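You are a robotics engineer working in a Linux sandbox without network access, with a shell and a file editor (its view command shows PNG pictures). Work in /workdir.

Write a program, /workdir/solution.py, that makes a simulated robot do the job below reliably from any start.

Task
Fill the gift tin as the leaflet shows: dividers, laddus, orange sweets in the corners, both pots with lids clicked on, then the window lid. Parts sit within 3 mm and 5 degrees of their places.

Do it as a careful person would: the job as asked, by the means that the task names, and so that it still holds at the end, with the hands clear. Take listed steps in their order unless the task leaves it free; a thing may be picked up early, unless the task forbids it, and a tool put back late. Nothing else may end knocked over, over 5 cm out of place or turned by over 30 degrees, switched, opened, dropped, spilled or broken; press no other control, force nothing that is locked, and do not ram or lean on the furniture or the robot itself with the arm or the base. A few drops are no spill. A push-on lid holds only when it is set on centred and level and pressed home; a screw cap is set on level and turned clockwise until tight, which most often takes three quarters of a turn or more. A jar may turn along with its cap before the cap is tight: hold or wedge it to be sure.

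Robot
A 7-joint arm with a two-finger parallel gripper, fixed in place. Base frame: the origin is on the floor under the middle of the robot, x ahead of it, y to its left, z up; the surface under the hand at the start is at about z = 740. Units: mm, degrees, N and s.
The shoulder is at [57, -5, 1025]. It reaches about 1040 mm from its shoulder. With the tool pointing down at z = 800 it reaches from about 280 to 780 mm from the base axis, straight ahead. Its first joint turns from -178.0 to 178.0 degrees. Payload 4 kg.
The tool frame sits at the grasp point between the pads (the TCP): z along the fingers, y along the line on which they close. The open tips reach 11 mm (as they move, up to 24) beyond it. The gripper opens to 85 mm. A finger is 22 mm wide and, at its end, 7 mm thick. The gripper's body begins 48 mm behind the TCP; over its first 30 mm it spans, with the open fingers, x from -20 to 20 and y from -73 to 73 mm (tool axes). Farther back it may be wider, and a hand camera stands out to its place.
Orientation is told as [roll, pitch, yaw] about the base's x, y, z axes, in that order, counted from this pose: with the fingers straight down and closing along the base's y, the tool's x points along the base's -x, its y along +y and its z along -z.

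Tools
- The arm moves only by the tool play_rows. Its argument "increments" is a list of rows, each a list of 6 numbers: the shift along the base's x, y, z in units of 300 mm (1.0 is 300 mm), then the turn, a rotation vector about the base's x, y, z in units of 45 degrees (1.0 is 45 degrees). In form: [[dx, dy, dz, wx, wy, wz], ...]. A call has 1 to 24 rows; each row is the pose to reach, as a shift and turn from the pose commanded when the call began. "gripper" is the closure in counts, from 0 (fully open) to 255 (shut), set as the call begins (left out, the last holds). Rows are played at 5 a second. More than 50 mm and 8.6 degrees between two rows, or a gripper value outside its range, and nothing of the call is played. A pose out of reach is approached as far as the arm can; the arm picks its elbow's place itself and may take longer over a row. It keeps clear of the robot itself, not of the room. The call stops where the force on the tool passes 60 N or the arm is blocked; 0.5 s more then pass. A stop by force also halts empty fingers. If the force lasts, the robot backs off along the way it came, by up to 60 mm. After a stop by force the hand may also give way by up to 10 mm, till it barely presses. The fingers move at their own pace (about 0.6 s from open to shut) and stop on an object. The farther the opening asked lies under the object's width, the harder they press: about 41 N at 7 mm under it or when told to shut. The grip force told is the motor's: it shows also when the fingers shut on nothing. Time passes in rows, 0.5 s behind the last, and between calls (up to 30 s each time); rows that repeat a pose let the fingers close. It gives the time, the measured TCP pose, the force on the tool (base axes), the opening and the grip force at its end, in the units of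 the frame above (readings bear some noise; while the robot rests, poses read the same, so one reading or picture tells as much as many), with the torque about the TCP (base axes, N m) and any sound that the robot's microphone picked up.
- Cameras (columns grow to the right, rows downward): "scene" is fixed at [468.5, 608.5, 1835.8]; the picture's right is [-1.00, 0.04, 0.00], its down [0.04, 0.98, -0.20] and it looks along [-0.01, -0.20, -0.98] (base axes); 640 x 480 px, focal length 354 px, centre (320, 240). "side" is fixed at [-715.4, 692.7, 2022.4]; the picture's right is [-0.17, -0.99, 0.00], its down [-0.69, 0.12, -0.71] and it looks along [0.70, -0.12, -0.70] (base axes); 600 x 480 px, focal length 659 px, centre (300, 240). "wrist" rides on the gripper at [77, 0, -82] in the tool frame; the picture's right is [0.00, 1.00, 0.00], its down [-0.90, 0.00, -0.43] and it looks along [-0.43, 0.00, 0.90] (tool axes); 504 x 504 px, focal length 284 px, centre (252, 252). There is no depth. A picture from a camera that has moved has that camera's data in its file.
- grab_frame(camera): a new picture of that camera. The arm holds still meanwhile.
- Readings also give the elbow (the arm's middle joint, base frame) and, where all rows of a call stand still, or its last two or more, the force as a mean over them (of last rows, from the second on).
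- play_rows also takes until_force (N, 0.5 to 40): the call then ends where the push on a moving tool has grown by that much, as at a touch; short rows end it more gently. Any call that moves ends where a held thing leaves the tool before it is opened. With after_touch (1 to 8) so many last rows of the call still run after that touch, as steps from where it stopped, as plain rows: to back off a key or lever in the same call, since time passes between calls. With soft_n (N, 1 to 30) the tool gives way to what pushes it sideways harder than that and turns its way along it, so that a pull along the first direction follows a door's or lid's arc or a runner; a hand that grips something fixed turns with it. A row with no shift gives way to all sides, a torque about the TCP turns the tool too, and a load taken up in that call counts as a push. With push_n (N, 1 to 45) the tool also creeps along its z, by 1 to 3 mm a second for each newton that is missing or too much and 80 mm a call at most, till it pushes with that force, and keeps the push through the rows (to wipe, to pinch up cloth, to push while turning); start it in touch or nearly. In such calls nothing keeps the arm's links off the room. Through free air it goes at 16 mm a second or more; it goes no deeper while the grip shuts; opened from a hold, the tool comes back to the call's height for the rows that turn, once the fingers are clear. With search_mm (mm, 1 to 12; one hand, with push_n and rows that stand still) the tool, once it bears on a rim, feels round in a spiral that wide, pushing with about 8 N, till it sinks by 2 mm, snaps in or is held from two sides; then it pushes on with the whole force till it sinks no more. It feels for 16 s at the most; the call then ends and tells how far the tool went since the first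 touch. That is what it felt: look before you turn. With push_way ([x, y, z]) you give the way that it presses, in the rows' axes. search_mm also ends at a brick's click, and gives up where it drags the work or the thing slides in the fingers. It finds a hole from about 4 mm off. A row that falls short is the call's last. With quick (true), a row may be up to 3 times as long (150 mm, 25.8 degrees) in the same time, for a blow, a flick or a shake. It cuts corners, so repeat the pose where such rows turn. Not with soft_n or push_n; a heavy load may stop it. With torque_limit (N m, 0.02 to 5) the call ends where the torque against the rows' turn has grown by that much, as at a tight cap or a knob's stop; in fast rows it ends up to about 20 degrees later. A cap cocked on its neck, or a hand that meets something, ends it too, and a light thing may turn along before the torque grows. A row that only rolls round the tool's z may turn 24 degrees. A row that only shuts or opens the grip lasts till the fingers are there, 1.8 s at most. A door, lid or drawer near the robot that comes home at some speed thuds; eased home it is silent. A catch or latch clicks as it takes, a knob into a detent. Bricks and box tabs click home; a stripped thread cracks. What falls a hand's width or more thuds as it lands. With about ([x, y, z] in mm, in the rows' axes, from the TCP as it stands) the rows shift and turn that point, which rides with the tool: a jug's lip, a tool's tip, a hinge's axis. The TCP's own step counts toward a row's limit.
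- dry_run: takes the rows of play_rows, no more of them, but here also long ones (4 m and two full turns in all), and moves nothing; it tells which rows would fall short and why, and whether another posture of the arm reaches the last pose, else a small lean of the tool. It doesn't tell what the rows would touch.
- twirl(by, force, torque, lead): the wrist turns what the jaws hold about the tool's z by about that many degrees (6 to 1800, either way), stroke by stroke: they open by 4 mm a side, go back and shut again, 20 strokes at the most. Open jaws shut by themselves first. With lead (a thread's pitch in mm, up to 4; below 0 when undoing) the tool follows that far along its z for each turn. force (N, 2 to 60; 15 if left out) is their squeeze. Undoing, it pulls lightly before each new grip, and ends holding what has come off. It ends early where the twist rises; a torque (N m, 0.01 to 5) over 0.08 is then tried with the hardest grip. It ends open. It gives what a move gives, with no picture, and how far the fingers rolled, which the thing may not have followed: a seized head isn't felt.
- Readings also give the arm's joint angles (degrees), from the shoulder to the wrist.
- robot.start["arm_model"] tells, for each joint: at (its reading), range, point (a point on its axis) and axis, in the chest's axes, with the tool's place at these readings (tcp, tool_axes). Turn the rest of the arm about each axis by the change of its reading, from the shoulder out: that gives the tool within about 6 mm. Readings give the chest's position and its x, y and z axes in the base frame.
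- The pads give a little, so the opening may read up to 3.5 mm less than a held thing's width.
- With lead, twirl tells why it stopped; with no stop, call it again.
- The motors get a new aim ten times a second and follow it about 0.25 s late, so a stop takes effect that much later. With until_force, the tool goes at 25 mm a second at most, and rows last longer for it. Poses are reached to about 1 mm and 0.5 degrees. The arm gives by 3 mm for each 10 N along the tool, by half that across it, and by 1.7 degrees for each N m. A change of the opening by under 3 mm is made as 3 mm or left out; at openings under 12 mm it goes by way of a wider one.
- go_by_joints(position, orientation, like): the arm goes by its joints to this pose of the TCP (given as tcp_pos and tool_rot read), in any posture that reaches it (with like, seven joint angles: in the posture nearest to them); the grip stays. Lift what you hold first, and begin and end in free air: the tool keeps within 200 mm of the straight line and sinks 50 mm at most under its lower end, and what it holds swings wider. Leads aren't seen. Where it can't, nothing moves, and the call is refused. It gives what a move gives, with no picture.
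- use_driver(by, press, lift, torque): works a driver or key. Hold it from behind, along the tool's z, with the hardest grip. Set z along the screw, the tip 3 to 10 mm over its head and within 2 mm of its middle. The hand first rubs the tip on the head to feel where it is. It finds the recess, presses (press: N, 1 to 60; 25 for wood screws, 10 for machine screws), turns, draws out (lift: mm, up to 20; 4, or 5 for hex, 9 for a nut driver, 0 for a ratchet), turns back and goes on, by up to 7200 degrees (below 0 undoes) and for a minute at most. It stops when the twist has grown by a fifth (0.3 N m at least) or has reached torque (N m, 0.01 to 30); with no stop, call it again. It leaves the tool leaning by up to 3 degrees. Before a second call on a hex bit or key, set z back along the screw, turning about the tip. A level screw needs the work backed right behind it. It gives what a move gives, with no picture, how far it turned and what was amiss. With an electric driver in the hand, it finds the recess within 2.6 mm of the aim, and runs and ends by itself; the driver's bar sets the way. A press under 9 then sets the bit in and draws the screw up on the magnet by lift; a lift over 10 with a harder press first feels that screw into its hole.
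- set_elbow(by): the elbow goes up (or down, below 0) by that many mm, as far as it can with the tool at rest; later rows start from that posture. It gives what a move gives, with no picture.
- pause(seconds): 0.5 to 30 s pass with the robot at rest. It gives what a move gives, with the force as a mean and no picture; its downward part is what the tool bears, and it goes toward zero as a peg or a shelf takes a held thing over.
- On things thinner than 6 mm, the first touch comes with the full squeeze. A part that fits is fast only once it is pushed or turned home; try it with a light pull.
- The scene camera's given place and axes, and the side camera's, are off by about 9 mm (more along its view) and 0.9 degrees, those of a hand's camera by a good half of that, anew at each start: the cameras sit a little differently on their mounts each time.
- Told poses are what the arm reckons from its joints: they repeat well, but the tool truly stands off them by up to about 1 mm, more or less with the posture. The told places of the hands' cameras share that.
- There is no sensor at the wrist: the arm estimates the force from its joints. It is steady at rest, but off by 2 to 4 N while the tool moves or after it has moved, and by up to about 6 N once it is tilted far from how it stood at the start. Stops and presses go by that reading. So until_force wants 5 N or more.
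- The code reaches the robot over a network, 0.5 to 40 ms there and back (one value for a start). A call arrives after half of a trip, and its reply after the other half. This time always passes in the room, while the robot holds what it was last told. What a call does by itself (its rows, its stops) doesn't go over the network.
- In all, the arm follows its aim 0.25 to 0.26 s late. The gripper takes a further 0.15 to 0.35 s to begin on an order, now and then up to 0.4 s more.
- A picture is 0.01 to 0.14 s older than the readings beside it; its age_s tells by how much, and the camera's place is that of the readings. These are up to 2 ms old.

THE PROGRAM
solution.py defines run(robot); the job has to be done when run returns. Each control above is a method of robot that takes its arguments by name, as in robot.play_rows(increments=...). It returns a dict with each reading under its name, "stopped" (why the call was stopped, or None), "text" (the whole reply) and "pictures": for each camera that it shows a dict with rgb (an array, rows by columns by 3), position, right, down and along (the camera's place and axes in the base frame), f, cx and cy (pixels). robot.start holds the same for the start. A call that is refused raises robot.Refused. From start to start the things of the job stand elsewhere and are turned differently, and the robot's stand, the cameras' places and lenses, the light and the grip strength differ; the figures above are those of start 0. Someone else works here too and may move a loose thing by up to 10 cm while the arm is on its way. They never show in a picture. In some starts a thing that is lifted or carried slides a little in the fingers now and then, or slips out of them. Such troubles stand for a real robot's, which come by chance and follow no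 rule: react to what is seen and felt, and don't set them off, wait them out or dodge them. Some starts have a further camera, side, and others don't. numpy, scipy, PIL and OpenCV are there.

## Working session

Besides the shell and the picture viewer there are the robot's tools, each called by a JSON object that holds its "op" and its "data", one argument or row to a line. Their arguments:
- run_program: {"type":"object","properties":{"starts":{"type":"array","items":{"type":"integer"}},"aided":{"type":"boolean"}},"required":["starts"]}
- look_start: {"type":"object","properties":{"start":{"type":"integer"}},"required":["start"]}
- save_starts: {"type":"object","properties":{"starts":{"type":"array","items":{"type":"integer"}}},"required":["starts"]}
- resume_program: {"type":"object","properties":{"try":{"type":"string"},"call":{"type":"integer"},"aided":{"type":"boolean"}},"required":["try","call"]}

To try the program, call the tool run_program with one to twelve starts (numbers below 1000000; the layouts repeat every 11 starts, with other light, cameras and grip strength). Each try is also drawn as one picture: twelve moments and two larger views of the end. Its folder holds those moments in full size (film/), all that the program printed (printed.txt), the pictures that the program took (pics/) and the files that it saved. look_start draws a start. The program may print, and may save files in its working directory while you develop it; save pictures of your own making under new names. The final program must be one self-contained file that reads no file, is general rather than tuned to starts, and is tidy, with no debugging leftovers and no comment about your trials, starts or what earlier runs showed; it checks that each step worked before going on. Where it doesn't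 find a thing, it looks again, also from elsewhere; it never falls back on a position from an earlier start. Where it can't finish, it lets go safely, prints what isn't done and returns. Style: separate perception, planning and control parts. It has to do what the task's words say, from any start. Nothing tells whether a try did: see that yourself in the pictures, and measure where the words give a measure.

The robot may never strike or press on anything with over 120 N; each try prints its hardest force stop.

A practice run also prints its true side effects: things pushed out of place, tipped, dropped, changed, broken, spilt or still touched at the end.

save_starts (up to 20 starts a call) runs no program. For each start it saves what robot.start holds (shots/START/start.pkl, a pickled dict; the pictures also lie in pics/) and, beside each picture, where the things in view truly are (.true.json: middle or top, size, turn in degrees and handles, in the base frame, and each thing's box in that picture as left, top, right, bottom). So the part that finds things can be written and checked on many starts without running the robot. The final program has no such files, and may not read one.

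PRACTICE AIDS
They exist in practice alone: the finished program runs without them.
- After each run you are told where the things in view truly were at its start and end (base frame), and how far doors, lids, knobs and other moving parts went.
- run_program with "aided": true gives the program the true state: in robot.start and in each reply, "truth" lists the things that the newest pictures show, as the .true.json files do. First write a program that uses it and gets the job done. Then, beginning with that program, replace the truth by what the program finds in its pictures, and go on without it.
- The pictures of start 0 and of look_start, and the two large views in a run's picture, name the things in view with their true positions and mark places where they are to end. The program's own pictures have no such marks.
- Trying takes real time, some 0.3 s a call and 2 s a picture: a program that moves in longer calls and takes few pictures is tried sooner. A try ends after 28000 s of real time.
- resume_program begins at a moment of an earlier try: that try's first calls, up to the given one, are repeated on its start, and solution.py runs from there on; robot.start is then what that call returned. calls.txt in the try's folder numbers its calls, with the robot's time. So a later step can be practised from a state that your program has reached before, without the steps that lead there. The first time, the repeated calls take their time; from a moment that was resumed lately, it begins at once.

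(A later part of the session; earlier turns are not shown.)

{"op": "resume_program", "data": {
  "try": "013_start22",
  "call": 90,
  "aided": true
}}

```text
start 22: the program ran to its end; ended at 204 s after 12 calls; force stops 0; side effects: none; picture: runs/014_start22/film.png
truly, at the start (base frame, mm): long divider middle [643.0, 304.0, 762.0], turned 33.0 degrees; long divider middle [658.0, 282.0, 762.0], turned 33.0 degrees; short divider middle [673.0, 259.0, 762.0], turned 33.0 degrees; short divider middle [687.0, 236.0, 762.0], turned 33.0 degrees; short divider middle [702.0, 214.0, 762.0], turned 33.0 degrees; rava laddu middle [134.0, 655.0, 762.0], turned -42.0 degrees; rava laddu middle [184.0, 609.0, 762.0], turned -42.0 degrees; rava laddu middle [233.0, 564.0, 762.0], turned -42.0 degrees; rava laddu middle [283.0, 519.0, 762.0], turned -42.0 degrees; rava laddu middle [180.0, 705.0, 762.0], turned -42.0 degrees; rava laddu middle [230.0, 660.0, 762.0], turned -42.0 degrees; kesari sweet middle [279.0, 614.0, 762.0], turned -42.0 degrees; kesari sweet middle [328.0, 569.0, 762.0], turned -42.0 degrees; kesari sweet middle [226.0, 755.0, 762.0], turned -42.0 degrees; kesari sweet middle [276.0, 710.0, 762.0], turned -42.0 degrees; nut powder pot middle [325.0, 664.0, 760.0], turned -42.0 degrees
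truly, at the end (base frame, mm): long divider middle [537.0, 468.0, 760.0], turned 135.0 degrees; long divider middle [501.0, 432.0, 760.0], turned 135.0 degrees; short divider middle [673.0, 259.0, 762.0], turned 33.0 degrees; short divider middle [687.0, 236.0, 762.0], turned 33.0 degrees; short divider middle [697.0, 221.0, 760.0], turned 33.0 degrees; rava laddu middle [134.0, 655.0, 762.0], turned -42.0 degrees; rava laddu middle [184.0, 609.0, 762.0], turned -42.0 degrees; rava laddu middle [233.0, 564.0, 762.0], turned -42.0 degrees; rava laddu middle [283.0, 519.0, 762.0], turned -42.0 degrees; rava laddu middle [180.0, 705.0, 762.0], turned -42.0 degrees; rava laddu middle [230.0, 660.0, 762.0], turned -42.0 degrees; kesari sweet middle [279.0, 614.0, 762.0], turned -42.0 degrees; kesari sweet middle [328.0, 569.0, 762.0], turned -42.0 degrees; kesari sweet middle [226.0, 755.0, 762.0], turned -42.0 degrees; kesari sweet middle [276.0, 710.0, 762.0], turned -42.0 degrees; nut powder pot middle [325.0, 664.0, 760.0], turned -42.0 degrees
```

```bash
cd /workdir && wc -l src/* && cat src/00_header.py src/10_geometry.py src/20_parts.py src/21_view.py
```

```text
   15 src/00_header.py
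   85 src/10_geometry.py
   39 src/20_parts.py
  215 src/21_view.py
  157 src/22_outlines.py
   62 src/23_finders.py
  165 src/24_measuring.py
  131 src/25_strays.py
  136 src/30_planning.py
  133 src/31_grips.py
  102 src/40_control.py
  212 src/50_bench.py
  314 src/60_packer.py
 1766 total
"""Fills the gift tin as its leaflet shows, with a 7-joint arm, a parallel gripper and cameras.

Lengths are in mm, angles in degrees and forces in N; poses are 4 x 4 matrices in the base frame.
"""

import itertools
import re
from dataclasses import dataclass
from functools import cached_property, partial

import cv2
import numpy as np
from scipy.optimize import least_squares
from scipy.spatial.transform import Rotation

# ----------------------------------------------------------------------------------------------
# Geometry
# ----------------------------------------------------------------------------------------------

UP = np.array([0.0, 0.0, 1.0])
TOOL_DOWN = np.diag([-1.0, 1.0, -1.0])


def turn(axis, degrees):
    return Rotation.from_euler(axis, degrees, degrees=True).as_matrix()


def frame(position=(0, 0, 0), rotation=None):
    """A 4 x 4 pose."""
    pose = np.eye(4)
    pose[:3, 3] = position
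    if rotation is not None:
        pose[:3, :3] = rotation
    return pose


def level(x, y, z, yaw=0.0):
    """The pose of a thing that stands upright."""
    return frame((x, y, z), turn("z", yaw))


def nudge(vector):
    """A pose from a shift (mm) and a rotation vector (degrees)."""
    return frame(vector[:3], Rotation.from_rotvec(vector[3:6], degrees=True).as_matrix())


def inverse(pose):
    return frame(-pose[:3, :3].T @ pose[:3, 3], pose[:3, :3].T)


def apply(pose, points):
    return np.asarray(points, float) @ pose[:3, :3].T + pose[:3, 3]


def shifted(pose, by):
    return frame(pose[:3, 3] + by, pose[:3, :3])


def raised(pose, height):
    return shifted(pose, UP * height)


def offset(start, goal):
    """Shift and rotation vector, in base axes, that lead from one pose to another."""
    spin = Rotation.from_matrix(goal[:3, :3] @ start[:3, :3].T).as_rotvec(degrees=True)
    return np.r_[goal[:3, 3] - start[:3, 3], spin]


def moved(pose, way):
    """The pose after a shift and a turn, both in base axes."""
    return frame(pose[:3, 3] + way[:3], nudge(way)[:3, :3] @ pose[:3, :3])


def wrap(angle, period=360.0):
    return (angle + period / 2) % period - period / 2


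def yaw_of(pose):
    """Heading of a thing or of the tool, read from its y axis."""
    return np.degrees(np.arctan2(-pose[0, 1], pose[1, 1]))


def tilt_of(pose):
    return np.degrees(np.arccos(np.clip(pose[2, 2], -1, 1)))


def apart(a, b):
    """Horizontal distance of two poses."""
    return np.linalg.norm(a[:2, 3] - b[:2, 3])


def unit(vectors):
    vectors = np.asarray(vectors, float)
    return vectors / np.maximum(np.linalg.norm(vectors, axis=-1, keepdims=True), 1e-9)


def box_corners(xs, ys, zs):
    return np.array(list(itertools.product(xs, ys, zs)), float)


# ----------------------------------------------------------------------------------------------
# Sizes of the gripper and of the parts
# ----------------------------------------------------------------------------------------------

OPEN_GAP = 85.2
CAMERA_MOUNT = frame((76.9, 0, -81.5), turn("y", -25.5) @ turn("z", 90))

# A thing's frame stands in the middle of its foot, x along its length. Pairs are half sizes.
TABLE_HEIGHT = 740.0
TIN_INSIDE, TIN_OUTSIDE, RIM_HEIGHT, TIN_FLOOR, CELL_PITCH = (102.0, 76.55), (104.95, 79.5), 32.8, 9.6, 51.0
FRAME_HALF, FRAME_HEIGHT = (124.64, 99.15), 12.2
RACK_HALF, RACK_HEIGHT, RACK_FLOOR, RACK_SLOTS = (50.2, 65.9), 18.8, 12.0, (-54, -27, 0, 27, 54)
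LID_HALF, LID_HEIGHT, WINDOW_HALF, RIBBON_HALF = (109.57, 83.98), 36.6, (88.39, 62.74), 7.17
BOW_HALF, BOW_TOP, KNOB_TOP = (45.0, 9.0), 43.5, 55.0
LEAFLET_HALF, LEAFLET_DEPTH, LEAFLET_HEIGHT = 210.0, 150.0, 257.0
DIVIDER_THICKNESS, DIVIDER_HEIGHT, TRAY_FLOOR = 3.0, 20.0, 4.0


def lies_in(tin, pose):
    return bool(np.all(np.abs((inverse(tin) @ pose)[:2, 3]) < TIN_OUTSIDE))


def tip_reach(gap):
    """How far the finger tips stand beyond the TCP at this opening."""
    return float(np.interp(gap, (8.4, 25.1, 45.2, 65.4, OPEN_GAP), (24.2, 23.8, 21.7, 17.7, 11.2)))


def gripper_solids(gap):
    """Convex pieces, in the tool frame, that together enclose the fingers and the palm."""
    tip, solids = tip_reach(gap), [box_corners((-38, 20), (-38, 38), (-78, -49))]
    for side in (-1, 1):
        solids.append(box_corners((-11, 11), side * (gap / 2 + np.array([0, 7.0])), (tip - 38, tip)))
        knuckle = box_corners((-14, 14), side * (gap / 2 + np.array([1, 21.0])), [tip - 36])
        back = box_corners((-8, 8), side * (gap / 2 + np.array([7, 11.0])), [tip - 6])
        root = box_corners((-19, 19), side * np.array([8.0, 50 + gap / 4]), [-72])
        solids += [np.vstack([back, knuckle]), np.vstack([knuckle, root])]
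    return solids


# ----------------------------------------------------------------------------------------------
# Perception: pictures and edge fitting
# ----------------------------------------------------------------------------------------------

TABLE_COLOUR = np.array([80.0, 118.0, 114.0])

# Hue, saturation and value ranges, once the picture is balanced on the table top.
COLOURS = {
    "table": ((158, 200), (0.17, 1), (0.08, 9)),
    "green": ((100, 158), (0.36, 1), (0.06, 9)),
    "red": ((-25, 12), (0.5, 1), (0.1, 9)),
    "gold": ((33, 58), (0.56, 1), (0.15, 9)),
    "orange": ((13, 35), (0.52, 1), (0.3, 9)),
    "brown": ((5, 36), (0.2, 0.68), (0.1, 0.5)),
    "cream": ((34, 78), (0.13, 0.45), (0.27, 9)),
    "ivory": ((25, 100), (0.04, 0.26), (0.35, 9)),
    "powder": ((33, 48), (0.4, 0.62), (0.4, 9)),
    "cocoa": ((-10, 23), (0.28, 0.8), (0.06, 0.6)),
    "grey": ((-60, 300), (0, 0.22), (0.15, 9)),
    "white": ((-60, 300), (0, 0.14), (0.45, 9)),
}


def colour_gains(rgb):
    """Channel gains that give the table top its usual colour; None if it isn't in the picture."""
    hue, sat, val = cv2.split(cv2.cvtColor(np.float32(rgb) / 255, cv2.COLOR_RGB2HSV))
    table = (hue > 140) & (hue < 200) & (sat > 0.17) & (val > 0.22)
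    return TABLE_COLOUR / np.median(rgb[table], axis=0) if table.mean() > 0.02 else None


class View:
    """A colour-balanced picture and its camera. A wrist view also knows the tool and its gap."""

    def __init__(self, picture, camera, gains, tool=None, gap=None):
        self.rgb = np.float32(picture["rgb"] * gains)
        self.focal = picture["f"]
        self.centre = np.array([picture["cx"], picture["cy"]]) - 0.5
        self.size = np.array(self.rgb.shape[1::-1])
        self.camera, self.tool, self.gap = camera, tool, gap
        self._masks = {}

    def pixels(self, in_camera):
        return in_camera[..., :2] / np.maximum(in_camera[..., 2:], 5.0) * self.focal + self.centre

    def project(self, points):
        return self.pixels(apply(inverse(self.camera), points))

    def on_plane(self, pixels, height):
        """Where the rays through these pixels meet a level plane."""
        flat = (np.asarray(pixels, float) - self.centre) / self.focal
        rays = np.c_[flat, np.ones(len(flat))] @ self.camera[:3, :3].T
        run = (height - self.camera[2, 3]) / np.minimum(rays[:, 2], -0.02)
        return self.camera[:3, 3] + rays * run[:, None]

    @staticmethod
    def sample(image, pixels):
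        """Interpolated values at a two-dimensional array of pixels."""
        return cv2.remap(image, np.float32(pixels), None, cv2.INTER_LINEAR)

    @cached_property
    def hsv(self):
        smooth = cv2.GaussianBlur(self.rgb, (0, 0), 0.7)
        hue, sat, val = cv2.split(cv2.cvtColor(smooth / 255, cv2.COLOR_RGB2HSV))
        return np.where(hue > 300, hue - 360, hue), sat, val

    def mask(self, colour):
        """1 where the picture has that colour."""
        if colour not in self._masks:
            within = [(c >= low) & (c <= high) for c, (low, high) in zip(self.hsv, COLOURS[colour])]
            self._masks[colour] = np.float32(np.all(within, axis=0))
        return self._masks[colour]

    def cover(self, solids):
        """1 where any of these convex solids, given by their corners, lies in the picture."""
        covered = np.zeros(self.rgb.shape[:2], np.uint8)
        for corners in solids:
            pixels = np.clip(self.project(corners), -5000, 5000)
            cv2.fillConvexPoly(covered, cv2.convexHull(np.int32(np.round(pixels))), 1)
        return covered

    @cached_property
    def clear(self):
        """1 where things may show: past the gripper, or for a fixed camera on the table top."""
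        if self.tool is not None:
            covered = self.cover([apply(self.tool, corners) for corners in gripper_solids(self.gap)])
            return np.float32(1 - cv2.dilate(covered, np.ones((5, 5), np.uint8)))
        table = cv2.morphologyEx(np.uint8(self.mask("table")), cv2.MORPH_OPEN, np.ones((5, 5), np.uint8))
        patches = cv2.findContours(table, cv2.RETR_EXTERNAL, cv2.CHAIN_APPROX_SIMPLE)[0]
        top = np.zeros(table.shape, np.float32)
        if patches:
            cv2.fillConvexPoly(top, cv2.convexHull(max(patches, key=cv2.contourArea)), 1)
        return top

    def hide(self, corners):
        """Leaves a convex solid out of what the picture is taken to show."""
        self.clear = self.clear * (1 - cv2.dilate(self.cover([corners]), np.ones((5, 5), np.uint8)))

    def lay(self, pose, edges):
        """Pixels and outward normals of the edges of a thing with this pose in the camera."""
        at = self.pixels(apply(pose, edges[:, :3]))
        along = unit(self.pixels(apply(pose, edges[:, :3] + 0.1 * edges[:, 3:6])) - at)
        outward = self.pixels(apply(pose, edges[:, :3] + 0.1 * edges[:, 6:9])) - at
        normals = np.c_[along[:, 1], -along[:, 0]]
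        return at, normals * np.where((normals * outward).sum(1) < 0, -1, 1)[:, None]

    def shows(self, pixels, clear, margin=3):
        inside = np.all((pixels > margin) & (pixels < self.size - 1 - margin), axis=-1)
        column, row = np.moveaxis(np.clip(np.round(pixels), 0, self.size - 1).astype(int), -1, 0)
        return inside if clear is None else inside & (clear[row, column] > 0.5)

    def trace(self, at, normals, contrast, reach, inside=None):
        """Finds each edge along its normal; gives the pixels and the heights of the steps.

        With a colour for the inside, any step that leaves this colour counts, whatever its contrast.
        """
        steps = np.arange(-reach - 1.5, reach + 1.6, 0.5)
        across = at[:, None] + normals[:, None] * steps[None, :, None]
        along = np.c_[-normals[:, 1], normals[:, 0]][:, None]
        colour = np.mean([self.sample(self.rgb, across + along * s) for s in (-1, 0, 1)], axis=0)
        drop = (colour[:, :-4] + colour[:, 1:-3] - colour[:, 3:-1] - colour[:, 4:]) / 2
        if inside is None:
            slope = np.einsum("nkc,nc->nk", drop, contrast)
        else:
            within = self.sample(self.mask(inside), across[:, 2:-2] - 3 * normals[:, None])
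            slope = np.linalg.norm(drop, axis=2) * cv2.blur(within, (3, 1))
        steps = steps[3:-3]
        before, here, after = slope[:, :-2], slope[:, 1:-1], slope[:, 2:]
        peaks = np.where((here >= before) & (here >= after), here, 0)
        best = np.argmax(peaks * np.exp(-0.5 * (steps / reach) ** 2), axis=1)
        a, b, c, height = (v[np.arange(len(at)), best] for v in (before, here, after, peaks))
        fine = 0.25 * (a - c) / np.minimum(a - 2 * b + c, -1e-6)
        return at + normals * (steps[best] + np.clip(fine, -0.5, 0.5))[:, None], height


@dataclass
class Sighting:
    """A model seen in one view: parameters give its pose in the camera, the eye its edges."""

    view: View
    outline: object
    in_camera: object
    clear: object = None
    inside: str = None

    def edges(self, x):
        """The pose, the edges that the picture can show, their pixels and their normals."""
        pose = self.in_camera(x)
        edges = self.outline(inverse(pose)[:3, 3])
        at, normals = self.view.lay(pose, edges)
        seen = self.view.shows(at, self.clear) & (apply(pose, edges[:, :3])[:, 2] > 20)
        return pose, edges[seen], at[seen], normals[seen]


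@dataclass
class Fit:
    """Fitted parameters, and how many of the model's visible edge points bear them out."""

    x: np.ndarray
    hits: int
    visible: int

    @property
    def share(self):
        return self.hits / max(self.visible, 1)


def fit_edges(sightings, x, spread, reaches=(6, 3, 2), least_step=7.0):
    """Moves the models onto the pictures' edges; spread is how far each parameter may stray."""
    x = origin = np.array(x, float)
    hits = visible = 0
    for reach in reaches:
        matches, visible = [], 0
        for sighting in sightings:
            _, edges, at, normals = sighting.edges(x)
            if len(edges):
                found, step = sighting.view.trace(at, normals, edges[:, 9:], reach, sighting.inside)
                good = step > least_step
                matches.append((sighting, edges[good, :3], found[good], normals[good]))
                visible += len(edges)

        def misses(x):
            gaps = [((s.view.pixels(apply(s.in_camera(x), points)) - found) * normals).sum(1)
                    for s, points, found, normals in matches]
            return np.concatenate(gaps + [np.zeros(0)])

        def cost(x):
            scale = 0.2 * reach
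            gaps = misses(x)
            tamed = np.sign(gaps) * scale * np.sqrt(np.log1p((gaps / scale) ** 2))
            return np.r_[tamed, 0.5 * (x - origin) / spread]

        x = least_squares(cost, x, max_nfev=20, ftol=1e-5).x
        hits = int((np.abs(misses(x)) < 1.0).sum())
    return Fit(x, hits, visible)


def search_edges(sighting, x, spans, width=2.0, full_step=30.0):
    """The point of a parameter grid around x at which the model's edges meet most contrast."""
    pose, edges, _, normals = sighting.edges(x)
    if not len(edges):
        return np.array(x, float)
    view = sighting.view
    grid = np.array(x, float) + np.array(list(itertools.product(*spans)), float)
    poses = np.array([sighting.in_camera(point) for point in grid])
    at = view.pixels(np.einsum("gij,nj->gni", poses[:, :3, :3], edges[:, :3]) + poses[:, None, :3, 3])
    smooth = cv2.GaussianBlur(view.rgb, (0, 0), width / 2)
    drop = view.sample(smooth, at - normals * width) - view.sample(smooth, at + normals * width)
    step = np.clip(np.einsum("gnc,nc->gn", drop, edges[:, 9:]), -full_step / 2, full_step)
    return grid[np.argmax((step * view.shows(at, sighting.clear, width + 1)).sum(1))]


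def span(reach, step):
    return np.arange(-reach, reach + step / 2, step)
```

```bash
cd /workdir && cat src/22_outlines.py src/23_finders.py
```

```text
# ----------------------------------------------------------------------------------------------
# Perception: outlines. An outline gives, for an eye in the thing's own frame, rows of
# point (3), tangent (3), outward direction (3) and the colour contrast across the edge (3).
# ----------------------------------------------------------------------------------------------

X_AXIS, Y_AXIS = np.eye(3)[:2]
DARKER, BRIGHTER = (-0.3, -0.6, -0.6), (0.6, 0.6, 0.3)
WARMER, REDDER, YELLOWER = (0.9, -0.3, -0.5), (0.8, -0.8, 0.0), (0.2, 0.7, -0.9)
CREAMIER, GREENER, PALER = (0.8, 0.3, -1.0), (-1.0, 1.3, -0.5), (0.1, 0.2, 0.7)


def edge_rows(points, tangents, outward, contrast):
    return np.hstack(np.broadcast_arrays(points, tangents, outward, contrast)).astype(float)


def line(start, end, outward, contrast, count):
    points = np.linspace(start, end, count)
    return edge_rows(points, unit(points[-1] - points[0]), outward, contrast)


def circle(radius, height, count=48):
    angles = np.arange(count) * 2 * np.pi / count
    return np.c_[radius * np.cos(angles), radius * np.sin(angles), np.broadcast_to(height, count)]


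def ring(radius, height, contrast):
    outward = circle(1, 0)
    return edge_rows(circle(radius, height), np.cross(UP, outward), outward, contrast)


def lathe(profile):
    """Points on a round body with this list of (radius, height)."""
    return np.vstack([circle(radius, height) for radius, height in profile])


def silhouette(points, contrast, eye):
    """The edges of a convex body as the eye sees it."""
    sight = unit(points.mean(0) - eye)
    first = unit(np.cross(sight, Y_AXIS if abs(sight[1]) < 0.9 else X_AXIS))
    outward = circle(1, 0)[:, :2] @ np.array([first, np.cross(sight, first)])
    rays = (points - eye) / ((points - eye) @ sight)[:, None]
    farthest = points[np.argmax(outward @ rays.T, axis=1)]
    return edge_rows(farthest, np.cross(sight, outward), outward, contrast)


def rectangle(half, height, contrast, count=20, inward=False):
    """The four sides of a level rectangle."""
    sides = []
    for axis, sign in itertools.product((0, 1), (1, -1)):
        normal, along = np.eye(3)[axis] * sign, np.eye(3)[1 - axis] * (half[1 - axis] - 6)
        middle = normal * half[axis] + UP * height
        sides.append(line(middle - along, middle + along, -normal if inward else normal, contrast, count))
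    return np.vstack(sides)


def facing(edges, eye):
    """How far the eye lies on the outward side of each edge."""
    return ((eye - edges[:, :3]) * edges[:, 6:9]).sum(1)


def block(half, height, contrast, eye):
    """The silhouette of a box that stands on the table."""
    edges = rectangle(half, height, contrast)
    edges[facing(edges, eye) > 0, 2] = 0
    return edges


def gripper_outline(eye):
    """The pads and the palm of the open gripper, as the hand camera sees them."""
    edges = []
    for s in (1, -1):
        edges += [
            line((-11.59, s * 42.93, -23), (-11.59, s * 42.93, 5), -X_AXIS, DARKER, 14),
            line((-6, s * 42.93, 11.58), (7, s * 42.93, 11.58), UP, DARKER, 8),
            line((11, s * 45.43, 7.5), (11, s * 48.43, 7.5), UP, DARKER, 5),
            line((11, s * 48.98, 4), (11, s * 48.98, 8.5), s * Y_AXIS, DARKER, 3),
            line((-11, s * 44.13, -26.38), (-11, s * 45.93, -26.38), -UP, DARKER, 3),
            line((10.02, s * 9.5, -48.55), (10.02, s * 14.5, -48.55), UP, DARKER, 6),
            line((10.02, s * 1.5, -50.26), (10.02, s * 7, -48.77), UP, DARKER, 6),
            line((10.02, s * 15.42, -49.55), (10.02, s * 15.42, -51.05), s * Y_AXIS, DARKER, 3),
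        ]
    return np.vstack(edges)


TIN_INNER_RIM = rectangle(TIN_INSIDE, RIM_HEIGHT, BRIGHTER, 24, inward=True)
TIN_OUTER_RIM = rectangle(TIN_OUTSIDE, RIM_HEIGHT, YELLOWER, 24)
FRAME_TOP = rectangle(FRAME_HALF, FRAME_HEIGHT, WARMER, 24)


def rim_outline(eye):
    return np.vstack([TIN_INNER_RIM[facing(TIN_INNER_RIM, eye) > 15], TIN_OUTER_RIM])


def tin_outline(eye):
    """The tin's rim and the wooden frame in which it stands with a little play."""
    beyond = -facing(FRAME_TOP, eye)
    return np.vstack([rim_outline(eye), FRAME_TOP[(beyond > 5) & (beyond < 0.9 * (eye[2] - FRAME_HEIGHT))]])


def rack_outline(eye):
    return block(RACK_HALF, RACK_HEIGHT, WARMER, eye)


def window_lid_outline(eye):
    ribbon = [line((s * RIBBON_HALF, t * 22, LID_HEIGHT + 1), (s * RIBBON_HALF, t * 58, LID_HEIGHT + 1),
                   s * X_AXIS, YELLOWER, 6) for s in (1, -1) for t in (1, -1)]
    return np.vstack([block(LID_HALF, LID_HEIGHT, REDDER, eye),
                      rectangle(WINDOW_HALF, LID_HEIGHT, REDDER, inward=True)] + ribbon)


def divider_outline(half, contrast, eye):
    """The top face of a divider."""
    side, top = DIVIDER_THICKNESS / 2, DIVIDER_HEIGHT
    edges = []
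    for s in (1, -1):
        edges += [line((2 - half, s * side, top), (half - 2, s * side, top), s * Y_AXIS, contrast, 40),
                  line((s * half, -0.5, top), (s * half, 0.5, top), s * X_AXIS, contrast, 4)]
    return np.vstack(edges)


def pot_outline(eye):
    """The rim of an open pot, and the powder where the rim doesn't hide its edge."""
    inner = ring(16.45, 32, CREAMIER)
    inner[facing(inner, eye) < 0, 2] = 29.5
    return np.vstack([inner, ring(18.25, 32, BRIGHTER)])


LADDU_BODY = lathe([(18.3 * np.cos(a), 18.4 + 18.3 * np.sin(a)) for a in np.radians(range(-40, 61, 10))])
ORANGE_BODY = lathe([(17.95, 12.6), (17.95, 28.1), (13, 33)])
POT_LID_BODY = lathe([(20.8, 0), (20.8, 8.56)])


@dataclass(frozen=True)
class Kind:
    """A kind of thing: how it looks, its half sizes, and the height at which it shows its colour."""

    name: str
    colour: str
    outline: object
    half: tuple
    height: float
    shows_at: float
    is_round: bool = False


TIN = Kind("tin", "gold", tin_outline, FRAME_HALF, RIM_HEIGHT, 20)
RACK = Kind("rack", "brown", rack_outline, RACK_HALF, RACK_HEIGHT, RACK_HEIGHT)
LEAFLET = Kind("leaflet", "white", None, (LEAFLET_HALF, 0), LEAFLET_HEIGHT, 0)
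WINDOW_LID = Kind("window lid", "red", window_lid_outline, LID_HALF, KNOB_TOP, LID_HEIGHT)
LONG_DIVIDER = Kind("long divider", "ivory", partial(divider_outline, 101.5, PALER), (101.5, 1.5), 20, 20)
SHORT_DIVIDER = Kind("short divider", "green", partial(divider_outline, 76.0, GREENER), (76.0, 1.5), 20, 20)
POT = Kind("pot", "powder", pot_outline, (20, 20), 32, 30, True)
POT_LID = Kind("pot lid", "green", partial(silhouette, POT_LID_BODY, GREENER), (20.8, 20.8), 8.6, 6, True)
LADDU = Kind("laddu", "cream", partial(silhouette, LADDU_BODY, CREAMIER), (19, 19), 38, 20, True)
ORANGE = Kind("orange sweet", "orange", partial(silhouette, ORANGE_BODY, REDDER), (19, 19), 37, 24, True)
SWEETS, DIVIDERS = (LADDU, ORANGE), (LONG_DIVIDER, SHORT_DIVIDER)
ROUND_KINDS = (POT, POT_LID) + SWEETS
# ----------------------------------------------------------------------------------------------
# Perception: rough finding. A picture's colours are laid flat on a level plane and compared with
# a pattern: a list of (colour, weight, region), with regions given in the thing's own frame.
# ----------------------------------------------------------------------------------------------

def box(half_x, half_y, middle_y=0.0):
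    return lambda x, y: (np.abs(x) <= half_x) & (np.abs(y - middle_y) <= half_y)


def disc(radius):
    return lambda x, y: np.hypot(x, y) <= radius


def between(inner, outer):
    return lambda x, y: outer(x, y) & ~inner(x, y)


def round_pattern(colour, inner, outer):
    return [(colour, 1, disc(inner)), (colour, -1, between(disc(outer), disc(outer + 6)))]


PATTERNS = {
    TIN: [("gold", 1, box(102, 77)), ("gold", -1, between(box(110, 85), box(135, 110))),
          ("table", -1, box(122, 97))],
    RACK: [("brown", 1.2, box(*RACK_HALF)), ("brown", -1.2, between(box(54, 70), box(72, 84))),
           ("table", -0.5, box(*RACK_HALF))],
    LEAFLET: [("white", 0.7, box(LEAFLET_HALF, 10, 10)), ("table", 0.3, box(LEAFLET_HALF, 12, -15)),
              ("white", -0.7, box(LEAFLET_HALF, 12, -15)), ("red", 0.8, box(160, 20, 45)),
              ("white", -0.3, between(box(LEAFLET_HALF + 5, 10, 10), box(LEAFLET_HALF + 45, 10, 10)))],
    WINDOW_LID: [("red", 1, between(box(*WINDOW_HALF), box(*LID_HALF))), ("red", -0.5, box(80, 55)),
                 ("red", -0.5, between(box(114, 88), box(130, 104))), ("gold", 0.3, box(6, 80))],
    POT: round_pattern("powder", 15, 18),
    POT_LID: round_pattern("green", 19, 24),
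    LADDU: round_pattern("cream", 17, 21),
    ORANGE: round_pattern("orange", 17, 22),
}


def spot(kind, view, middle, reach, foot, least=0.45, pattern=None, masks=None):
    """Rough poses, the best first, of things of this kind within reach of a place."""
    pattern = pattern or PATTERNS[kind]
    masks = masks or {colour: view.mask(colour) * view.clear for colour, _, _ in pattern}
    step = 1.5 if kind.is_round else 3.0 if reach < 400 else 4.0
    ticks, own = span(reach, step), span(step * round((np.hypot(*kind.half) + 50) / step), step)
    x, y = np.meshgrid(middle[0] + ticks, middle[1] + ticks)
    pixels = view.project(np.dstack([x, y, np.full_like(x, foot + kind.shows_at)]))
    flat = {colour: view.sample(masks[colour], pixels) for colour, _, _ in pattern}
    yaws = [0] if kind.is_round else np.arange(0, 360 if kind is LEAFLET else 180, 4)
    best, best_yaw = np.full(x.shape, -np.inf), np.zeros(x.shape)
    for yaw in yaws:
        u, v = np.moveaxis(np.dstack(np.meshgrid(own, own)) @ turn("z", yaw)[:2, :2], -1, 0)
        kernels = dict.fromkeys(flat, 0)
        for colour, weight, region in pattern:
            kernels[colour] = kernels[colour] + weight * region(u, v) / region(u, v).sum()
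        score = sum(cv2.filter2D(flat[c], -1, kernels[c], borderType=cv2.BORDER_CONSTANT) for c in flat)
        best, best_yaw = np.maximum(best, score), np.where(score > best, yaw, best_yaw)
    poses = []
    while best.max() > least and len(poses) < 20:
        peak = np.unravel_index(np.argmax(best), best.shape)
        poses.append(level(x[peak], y[peak], foot, best_yaw[peak]))
        best[np.hypot(x - x[peak], y - y[peak]) < 1.6 * kind.half[0]] = -np.inf
    return poses
```

```bash
cd /workdir && cat src/24_measuring.py src/25_strays.py
```

```text
# ----------------------------------------------------------------------------------------------
# Perception: measuring. A spread tells how far a pose may be off, along and about its own axes.
# ----------------------------------------------------------------------------------------------

FIXED = 0.01


def sightings_of(outline, views, rough, inside=None):
    return [Sighting(view, outline, lambda x, near=inverse(view.camera) @ rough: near @ nudge(x), view.clear, inside)
            for view in views]


def refine(outline, views, rough, spread, reaches=(6, 3, 2), search=None, inside=None):
    """The pose near a rough one that the pictures show, and the fit that backs it."""
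    sightings = sightings_of(outline, views, rough, inside)
    x = np.zeros(6) if search is None else search_edges(sightings[-1], np.zeros(6), search)
    fit = fit_edges(sightings, x, np.array(spread, float), reaches)
    return rough @ nudge(fit.x), fit


def gripper_sighting(view):
    return Sighting(view, gripper_outline, lambda x: inverse(CAMERA_MOUNT @ nudge(x[:6])))


def mount_from_gripper(view):
    """How the hand camera sits off its mount, from a picture of the open gripper."""
    sighting = gripper_sighting(view)
    x = search_edges(sighting, np.zeros(6), [span(16, 2), span(16, 2), span(18, 3), [0], [0], [0]])
    return fit_edges([sighting], x, np.array([20, 20, 20, 0.5, 0.5, 0.5]))


def mount_and_tin(views, mount_error, tin):
    """The camera's error and the tin's pose, fitted together to pictures from several sides."""
    def tin_at(x):
        return tin @ level(*x[6:])

    def tin_in_camera(view, x):
        return inverse(view.tool @ CAMERA_MOUNT @ nudge(x[:6])) @ tin_at(x)

    sightings = [gripper_sighting(view) for view in views]
    sightings += [Sighting(view, tin_outline, partial(tin_in_camera, view), view.clear) for view in views]
    fit = fit_edges(sightings, np.r_[mount_error, np.zeros(4)], np.array([3, 3, 3, 1, 1, 1, 5, 5, 5, 3]), (5, 3, 2))
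    return fit.x[:6], tin_at(fit.x), fit


def colour_share(view, colour, points):
    """The share of these points, of those in plain sight, that has this colour."""
    pixels = view.project(points)
    pixels = pixels[view.shows(pixels, view.clear)]
    return float(view.sample(view.mask(colour), pixels[None]).mean()) if len(pixels) else 0.0


SWATCHES = {
    LONG_DIVIDER: np.linspace((-90, 0, DIVIDER_HEIGHT), (90, 0, DIVIDER_HEIGHT), 40),
    SHORT_DIVIDER: np.linspace((-70, 0, DIVIDER_HEIGHT), (70, 0, DIVIDER_HEIGHT), 40),
    POT: circle(9, 30), POT_LID: circle(14, 8.6), LADDU: circle(15, 29), ORANGE: circle(15, 30),
    WINDOW_LID: rectangle((99, 73), LID_HEIGHT, 0 * UP)[:, :3],
}


def standing(kind, rise=FIXED):
    """The spread of an upright part whose height may be off by rise."""
    return 5 + rise, 5 + rise, rise, FIXED, FIXED, FIXED if kind.is_round else 2


# How a part may be off in its place: a divider's ends are guided, but it may not be quite down.
SEATED = {WINDOW_LID: (5, 5, 5, 2, 2, 2), **dict.fromkeys(DIVIDERS, (1, FIXED, 6, FIXED, 3, FIXED)),
          **dict.fromkeys(ROUND_KINDS, standing(POT))}


def confirm(kind, view, rough, spread=None, reaches=(7, 3, 2)):
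    """The pose of a part that shows near a rough pose, or None."""
    found, best = None, 0.8
    for inside in (None, kind.colour) if kind in SWEETS else (None,):
        pose, fit = refine(kind.outline, [view], rough, spread or standing(kind), reaches, inside=inside)
        coloured = colour_share(view, kind.colour, apply(pose, SWATCHES[kind]))
        if fit.hits >= 18 and fit.share > 0.45 and coloured > 0.15 and fit.share + coloured > best:
            found, best = pose, fit.share + coloured
    return found


def along_sight(view, kind, pose, foot):
    """The pose, moved along the line of sight till its foot is at that height."""
    middle = view.project(raised(pose, kind.shows_at)[None, :3, 3])
    return level(*view.on_plane(middle, foot + kind.shows_at)[0, :2], foot, yaw_of(pose))


def find_round(kind, view, middle, reach, table, tin):
    """Poses of the round parts of a kind that stand within reach of a place."""
    poses = []
    for rough in spot(kind, view, middle, reach, table + TRAY_FLOOR):
        pose = confirm(kind, view, rough, standing(kind, 15), (9, 5, 3, 2))
        if pose is None:
            continue
        if lies_in(tin, pose):
            foot = tin[2, 3] + TIN_FLOOR
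        elif colour_share(view, "table", apply(pose, circle(36, 0))) > 0.3:
            foot = table
        else:
            foot = table + TRAY_FLOOR
        if abs(pose[2, 3] - foot) < 6:
            pose = confirm(kind, view, along_sight(view, kind, pose, foot), reaches=(3, 2))
        if pose is not None and table - 3 < pose[2, 3] < table + 50:
            poses.append(pose)
    return poses


def find_box(kind, view, middle, reach, table):
    """The pose of the tin, the rack or the window lid within reach of a place, or None."""
    for rough in spot(kind, view, middle, reach, table, 0.35)[:2]:
        pose, fit = refine(kind.outline, [view], rough, (9, 9, FIXED, FIXED, FIXED, 3), (8, 4, 2),
                           [span(6, 1.5), span(6, 1.5), [0], [0], [0], span(3, 1)])
        if fit.hits > 40 and fit.share > 0.6:
            return pose
    return None


def find_dividers(view, rack):
    """The kinds and poses of the dividers that stand in the rack."""
    found = []
    for slot in (rack @ level(0, y, RACK_FLOOR) for y in RACK_SLOTS):
        shares = [colour_share(view, kind.colour, apply(slot, SWATCHES[kind])) for kind in DIVIDERS]
        if max(shares) > 0.25:
            found.append((DIVIDERS[int(np.argmax(shares))], slot))
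    return found


def row_direction(poses):
    """The direction of the long rows of things that stand in a grid."""
    places = np.array([pose[0, 3] + 1j * pose[1, 3] for pose in poses])
    steps = (places[:, None] - places).ravel()
    steps = steps[(np.abs(steps) > 45) & (np.abs(steps) < 80)]
    angle = np.angle(np.sum(steps ** 4)) / 4
    laid = places * np.exp(-1j * angle)
    return np.degrees(angle) + (0 if laid.real.std() > laid.imag.std() else 90)


class Eyes:
    """The cameras, with their colour balance and the hand camera's true place."""

    def __init__(self, robot, arm):
        self.robot, self.arm = robot, arm
        self.mount_error = np.zeros(6)
        self.gains = {}
        self.fixed_cameras = [name for name in ("scene", "side") if name in robot.start["pictures"]]

    def _grab(self, name):
        picture = self.robot.grab_frame(camera=name)["pictures"][name]
        gains = colour_gains(picture["rgb"])
        self.gains[name] = self.gains.get(name, np.ones(3)) if gains is None else gains
        return picture

    def fixed(self, name="scene"):
        picture = self._grab(name)
        axes = np.c_[picture["right"], picture["down"], picture["along"]]
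        return View(picture, frame(picture["position"], axes), self.gains[name])

    def wrist(self):
        self.arm.rest()
        picture = self._grab("wrist")
        return View(picture, self.arm.pose @ self.mount, self.gains["wrist"], self.arm.pose, self.arm.gap)

    @property
    def mount(self):
        return CAMERA_MOUNT @ nudge(self.mount_error)
# ----------------------------------------------------------------------------------------------
# Perception: parts that have fallen and may lie any way round. Their coloured surfaces are laid
# over several pictures, in many poses, and the pose that covers its colours best is kept.
# ----------------------------------------------------------------------------------------------

@dataclass
class Skin:
    """Patches of one colour on a part: their middles, and their normals scaled by weight and area."""

    colour: str
    points: np.ndarray
    normals: np.ndarray


def round_skin(colour, profile, weight=1.0, step=4.0):
    """A surface of revolution; its list of (radius, height) runs from the bottom up."""
    points, normals = [], []
    for start, end in itertools.pairwise(np.array(profile, float)):
        rings = int(np.linalg.norm(end - start) / step) + 1
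        wider, higher = (end - start) / rings
        for radius, height in start + np.outer(np.arange(rings) + 0.5, (wider, higher)):
            count = int(2 * np.pi * radius / step) + 3
            points.append(circle(radius, height, count))
            normals.append(circle(higher, -wider, count) * weight * 2 * np.pi * radius / count)
    return Skin(colour, np.vstack(points), np.vstack(normals))


def box_skin(colour, half, height, steps, hole=(0, 0)):
    """The faces of a box, less a hole that runs through its top and bottom."""
    size = np.array([2 * half[0], 2 * half[1], height])
    counts = np.ceil(size / steps)
    ticks = [((np.arange(n) + 0.5) / n - 0.5) * length for n, length in zip(counts, size)]
    points, normals = [], []
    for axis, sign in itertools.product(range(3), (1, -1)):
        face = box_corners(*[[sign * size[i] / 2] if i == axis else ticks[i] for i in range(3)])
        face = face[np.any(np.abs(face[:, :2]) >= hole, axis=1)]
        points.append(face + UP * height / 2)
        normals.append(np.tile(sign * np.eye(3)[axis] * np.prod(np.delete(size / counts, axis)), (len(face), 1)))
    return Skin(colour, np.vstack(points), np.vstack(normals))


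CUP = [(0, 0), (14, 0), (18.8, 12.6)]
SKINS = {
    LONG_DIVIDER: [box_skin("grey", LONG_DIVIDER.half, DIVIDER_HEIGHT, (9, 1.5, 3))],
    SHORT_DIVIDER: [box_skin("green", SHORT_DIVIDER.half, DIVIDER_HEIGHT, (7, 1.5, 3))],
    POT: [round_skin("powder", [(16.5, 31), (0, 31)]), round_skin("grey", [(0, 0), (20, 0), (20, 23), (18, 32)], 0.5)],
    POT_LID: [round_skin("green", [(0, 0), (20.8, 0), (20.8, 8.6), (0, 8.6)], step=3)],
    LADDU: [round_skin("cream", [(17.4, 12.6), (18.3, 18.4), (17.2, 24.7), (14, 30.2), (9.2, 34.2)]),
            round_skin("cocoa", CUP, 0.6)],
    ORANGE: [round_skin("orange", [(18, 12.6), (18, 28.1), (13, 33), (9, 33)]), round_skin("grey", CUP, 0.5)],
    WINDOW_LID: [box_skin("red", LID_HALF, LID_HEIGHT, (12, 12, 9), WINDOW_HALF)],
}
NOTCHES = {LONG_DIVIDER: box_corners((-CELL_PITCH, 0, CELL_PITCH), [0], (13, 15, 17)),
           SHORT_DIVIDER: box_corners((-CELL_PITCH / 2, CELL_PITCH / 2), [0], (3, 5, 7))}


def middle_of(kind, pose):
    return apply(pose, UP * (LID_HEIGHT if kind is WINDOW_LID else kind.height) / 2)


def colour_signs(view, kind, known):
    """For each colour of a kind: 1 where the view has it, -1 where not, 0 on known things that have it."""
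    signs = {}
    for colour in (skin.colour for skin in SKINS[kind]):
        solids = [apply(pose, skin.points) for other, pose in known for skin in SKINS[other] if skin.colour == colour]
        explained = cv2.dilate(view.cover(solids), np.ones((5, 5), np.uint8))
        signs[colour] = (2 * view.mask(colour) - 1) * view.clear * (1 - explained)
    return signs


def spot_strays(kind, view, middle, reach, table, known):
    """Rough poses, the best first, at which the view has colours of this kind that nothing known explains."""
    masks = {colour: np.maximum(signs, 0) for colour, signs in colour_signs(view, kind, known).items()}
    if kind in DIVIDERS:
        length = kind.half[0]
        patterns = [[(colour, 1, box(length - 5, 5)), (colour, -1, between(box(length, 14), box(length, 24)))]
                    for colour in masks]
    else:
        patterns = [round_pattern(colour, 12, 24) for colour in masks] if kind.is_round else [PATTERNS[kind][:3]]
    return [pose for pattern in patterns
            for pose in spot(kind, view, middle, reach, table, 0.4 if kind.is_round else 0.2, pattern, masks)[:2]]


def cover_scores(kind, view, signs, rotations, middles):
    """For each pose, the part's area in the picture that has the right colour, less the area that hasn't."""
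    scores, to_camera = 0, inverse(view.camera)
    turned = np.float32(np.swapaxes(to_camera[:3, :3] @ rotations, 1, 2))
    for skin in SKINS[kind]:
        points = np.float32(skin.points - middle_of(kind, np.eye(4))) @ turned
        points += np.float32(apply(to_camera, middles))[:, None]
        toward = -np.einsum("gni,gni->gn", np.float32(skin.normals) @ turned, points)
        areas = np.maximum(toward, 0) * view.focal ** 2 / np.maximum(points[..., 2], 20) ** 3
        scores = scores + (areas * view.sample(signs[skin.colour], view.pixels(points))).sum(1)
    return scores


def fit_skin(kind, views, rough, known, count=2500, keep=50):
    """The pose near a rough one in which a part of this kind shows, or None if none does."""
    chance, signs = np.random.default_rng(0), [colour_signs(view, kind, known) for view in views]
    shifts = np.array([12.0, 7.0, 12.0] if kind in DIVIDERS else [8.0, 8.0, 12.0])
    spins = np.array([90.0] * 3 if kind.is_round else [90.0, 4.0, 2.0] if kind in DIVIDERS else [5.0, 5.0, 3.0])
    axes = turn("z", yaw_of(rough @ level(0, 0, 0, 90)) - 90)
    rotations, middles = rough[None, :3, :3], middle_of(kind, rough)[None]
    for narrowing in 0.62 ** np.arange(9):
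        parents = np.arange(count) % len(middles)
        spread = narrowing * chance.normal(size=(2, count, 3)) * (np.arange(count) >= len(middles))[:, None]
        rotations = Rotation.from_rotvec(spread[0] * spins @ axes.T, degrees=True).as_matrix() @ rotations[parents]
        middles = middles[parents] + spread[1] * shifts @ axes.T
        blur = 1 + 2.5 * narrowing
        scores = sum(cover_scores(kind, view, {c: cv2.GaussianBlur(s[c] + 0.4 * narrowing * np.abs(s[c]), (0, 0), blur)
                                               for c in s}, rotations, middles) for view, s in zip(views, signs))
        best = np.argsort(-scores)[:keep]
        rotations, middles, score = rotations[best], middles[best], scores[best[0]]
    whole = sum(cover_scores(kind, view, dict.fromkeys(s, view.clear), rotations[:1], middles[:1])[0]
                for view, s in zip(views, signs))
    pose = frame(middles[0], rotations[0]) @ frame(-middle_of(kind, np.eye(4)))
    return pose if score > 0.25 * whole > 0 else None


def turned_over(kind, pose):
    return pose @ frame(UP * kind.height, turn("x", 180))


def right_way_up(kind, views, pose):
    """Tells the two long edges of a divider apart by its notches, unless it still stands."""
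    if abs(pose[2, 2]) > 0.7 or kind is POT_LID:
        return pose if pose[2, 2] > 0 else turned_over(kind, pose)
    guesses = [way @ level(along, 0, 0) for way in (pose, turned_over(kind, pose)) for along in span(4, 0.5)]
    colour = SKINS[kind][0].colour
    return min(guesses, key=lambda guess: sum(colour_share(view, colour, apply(guess, NOTCHES[kind])) for view in views)
               + 0.02 * np.linalg.norm(middle_of(kind, guess) - middle_of(kind, pose)))
```

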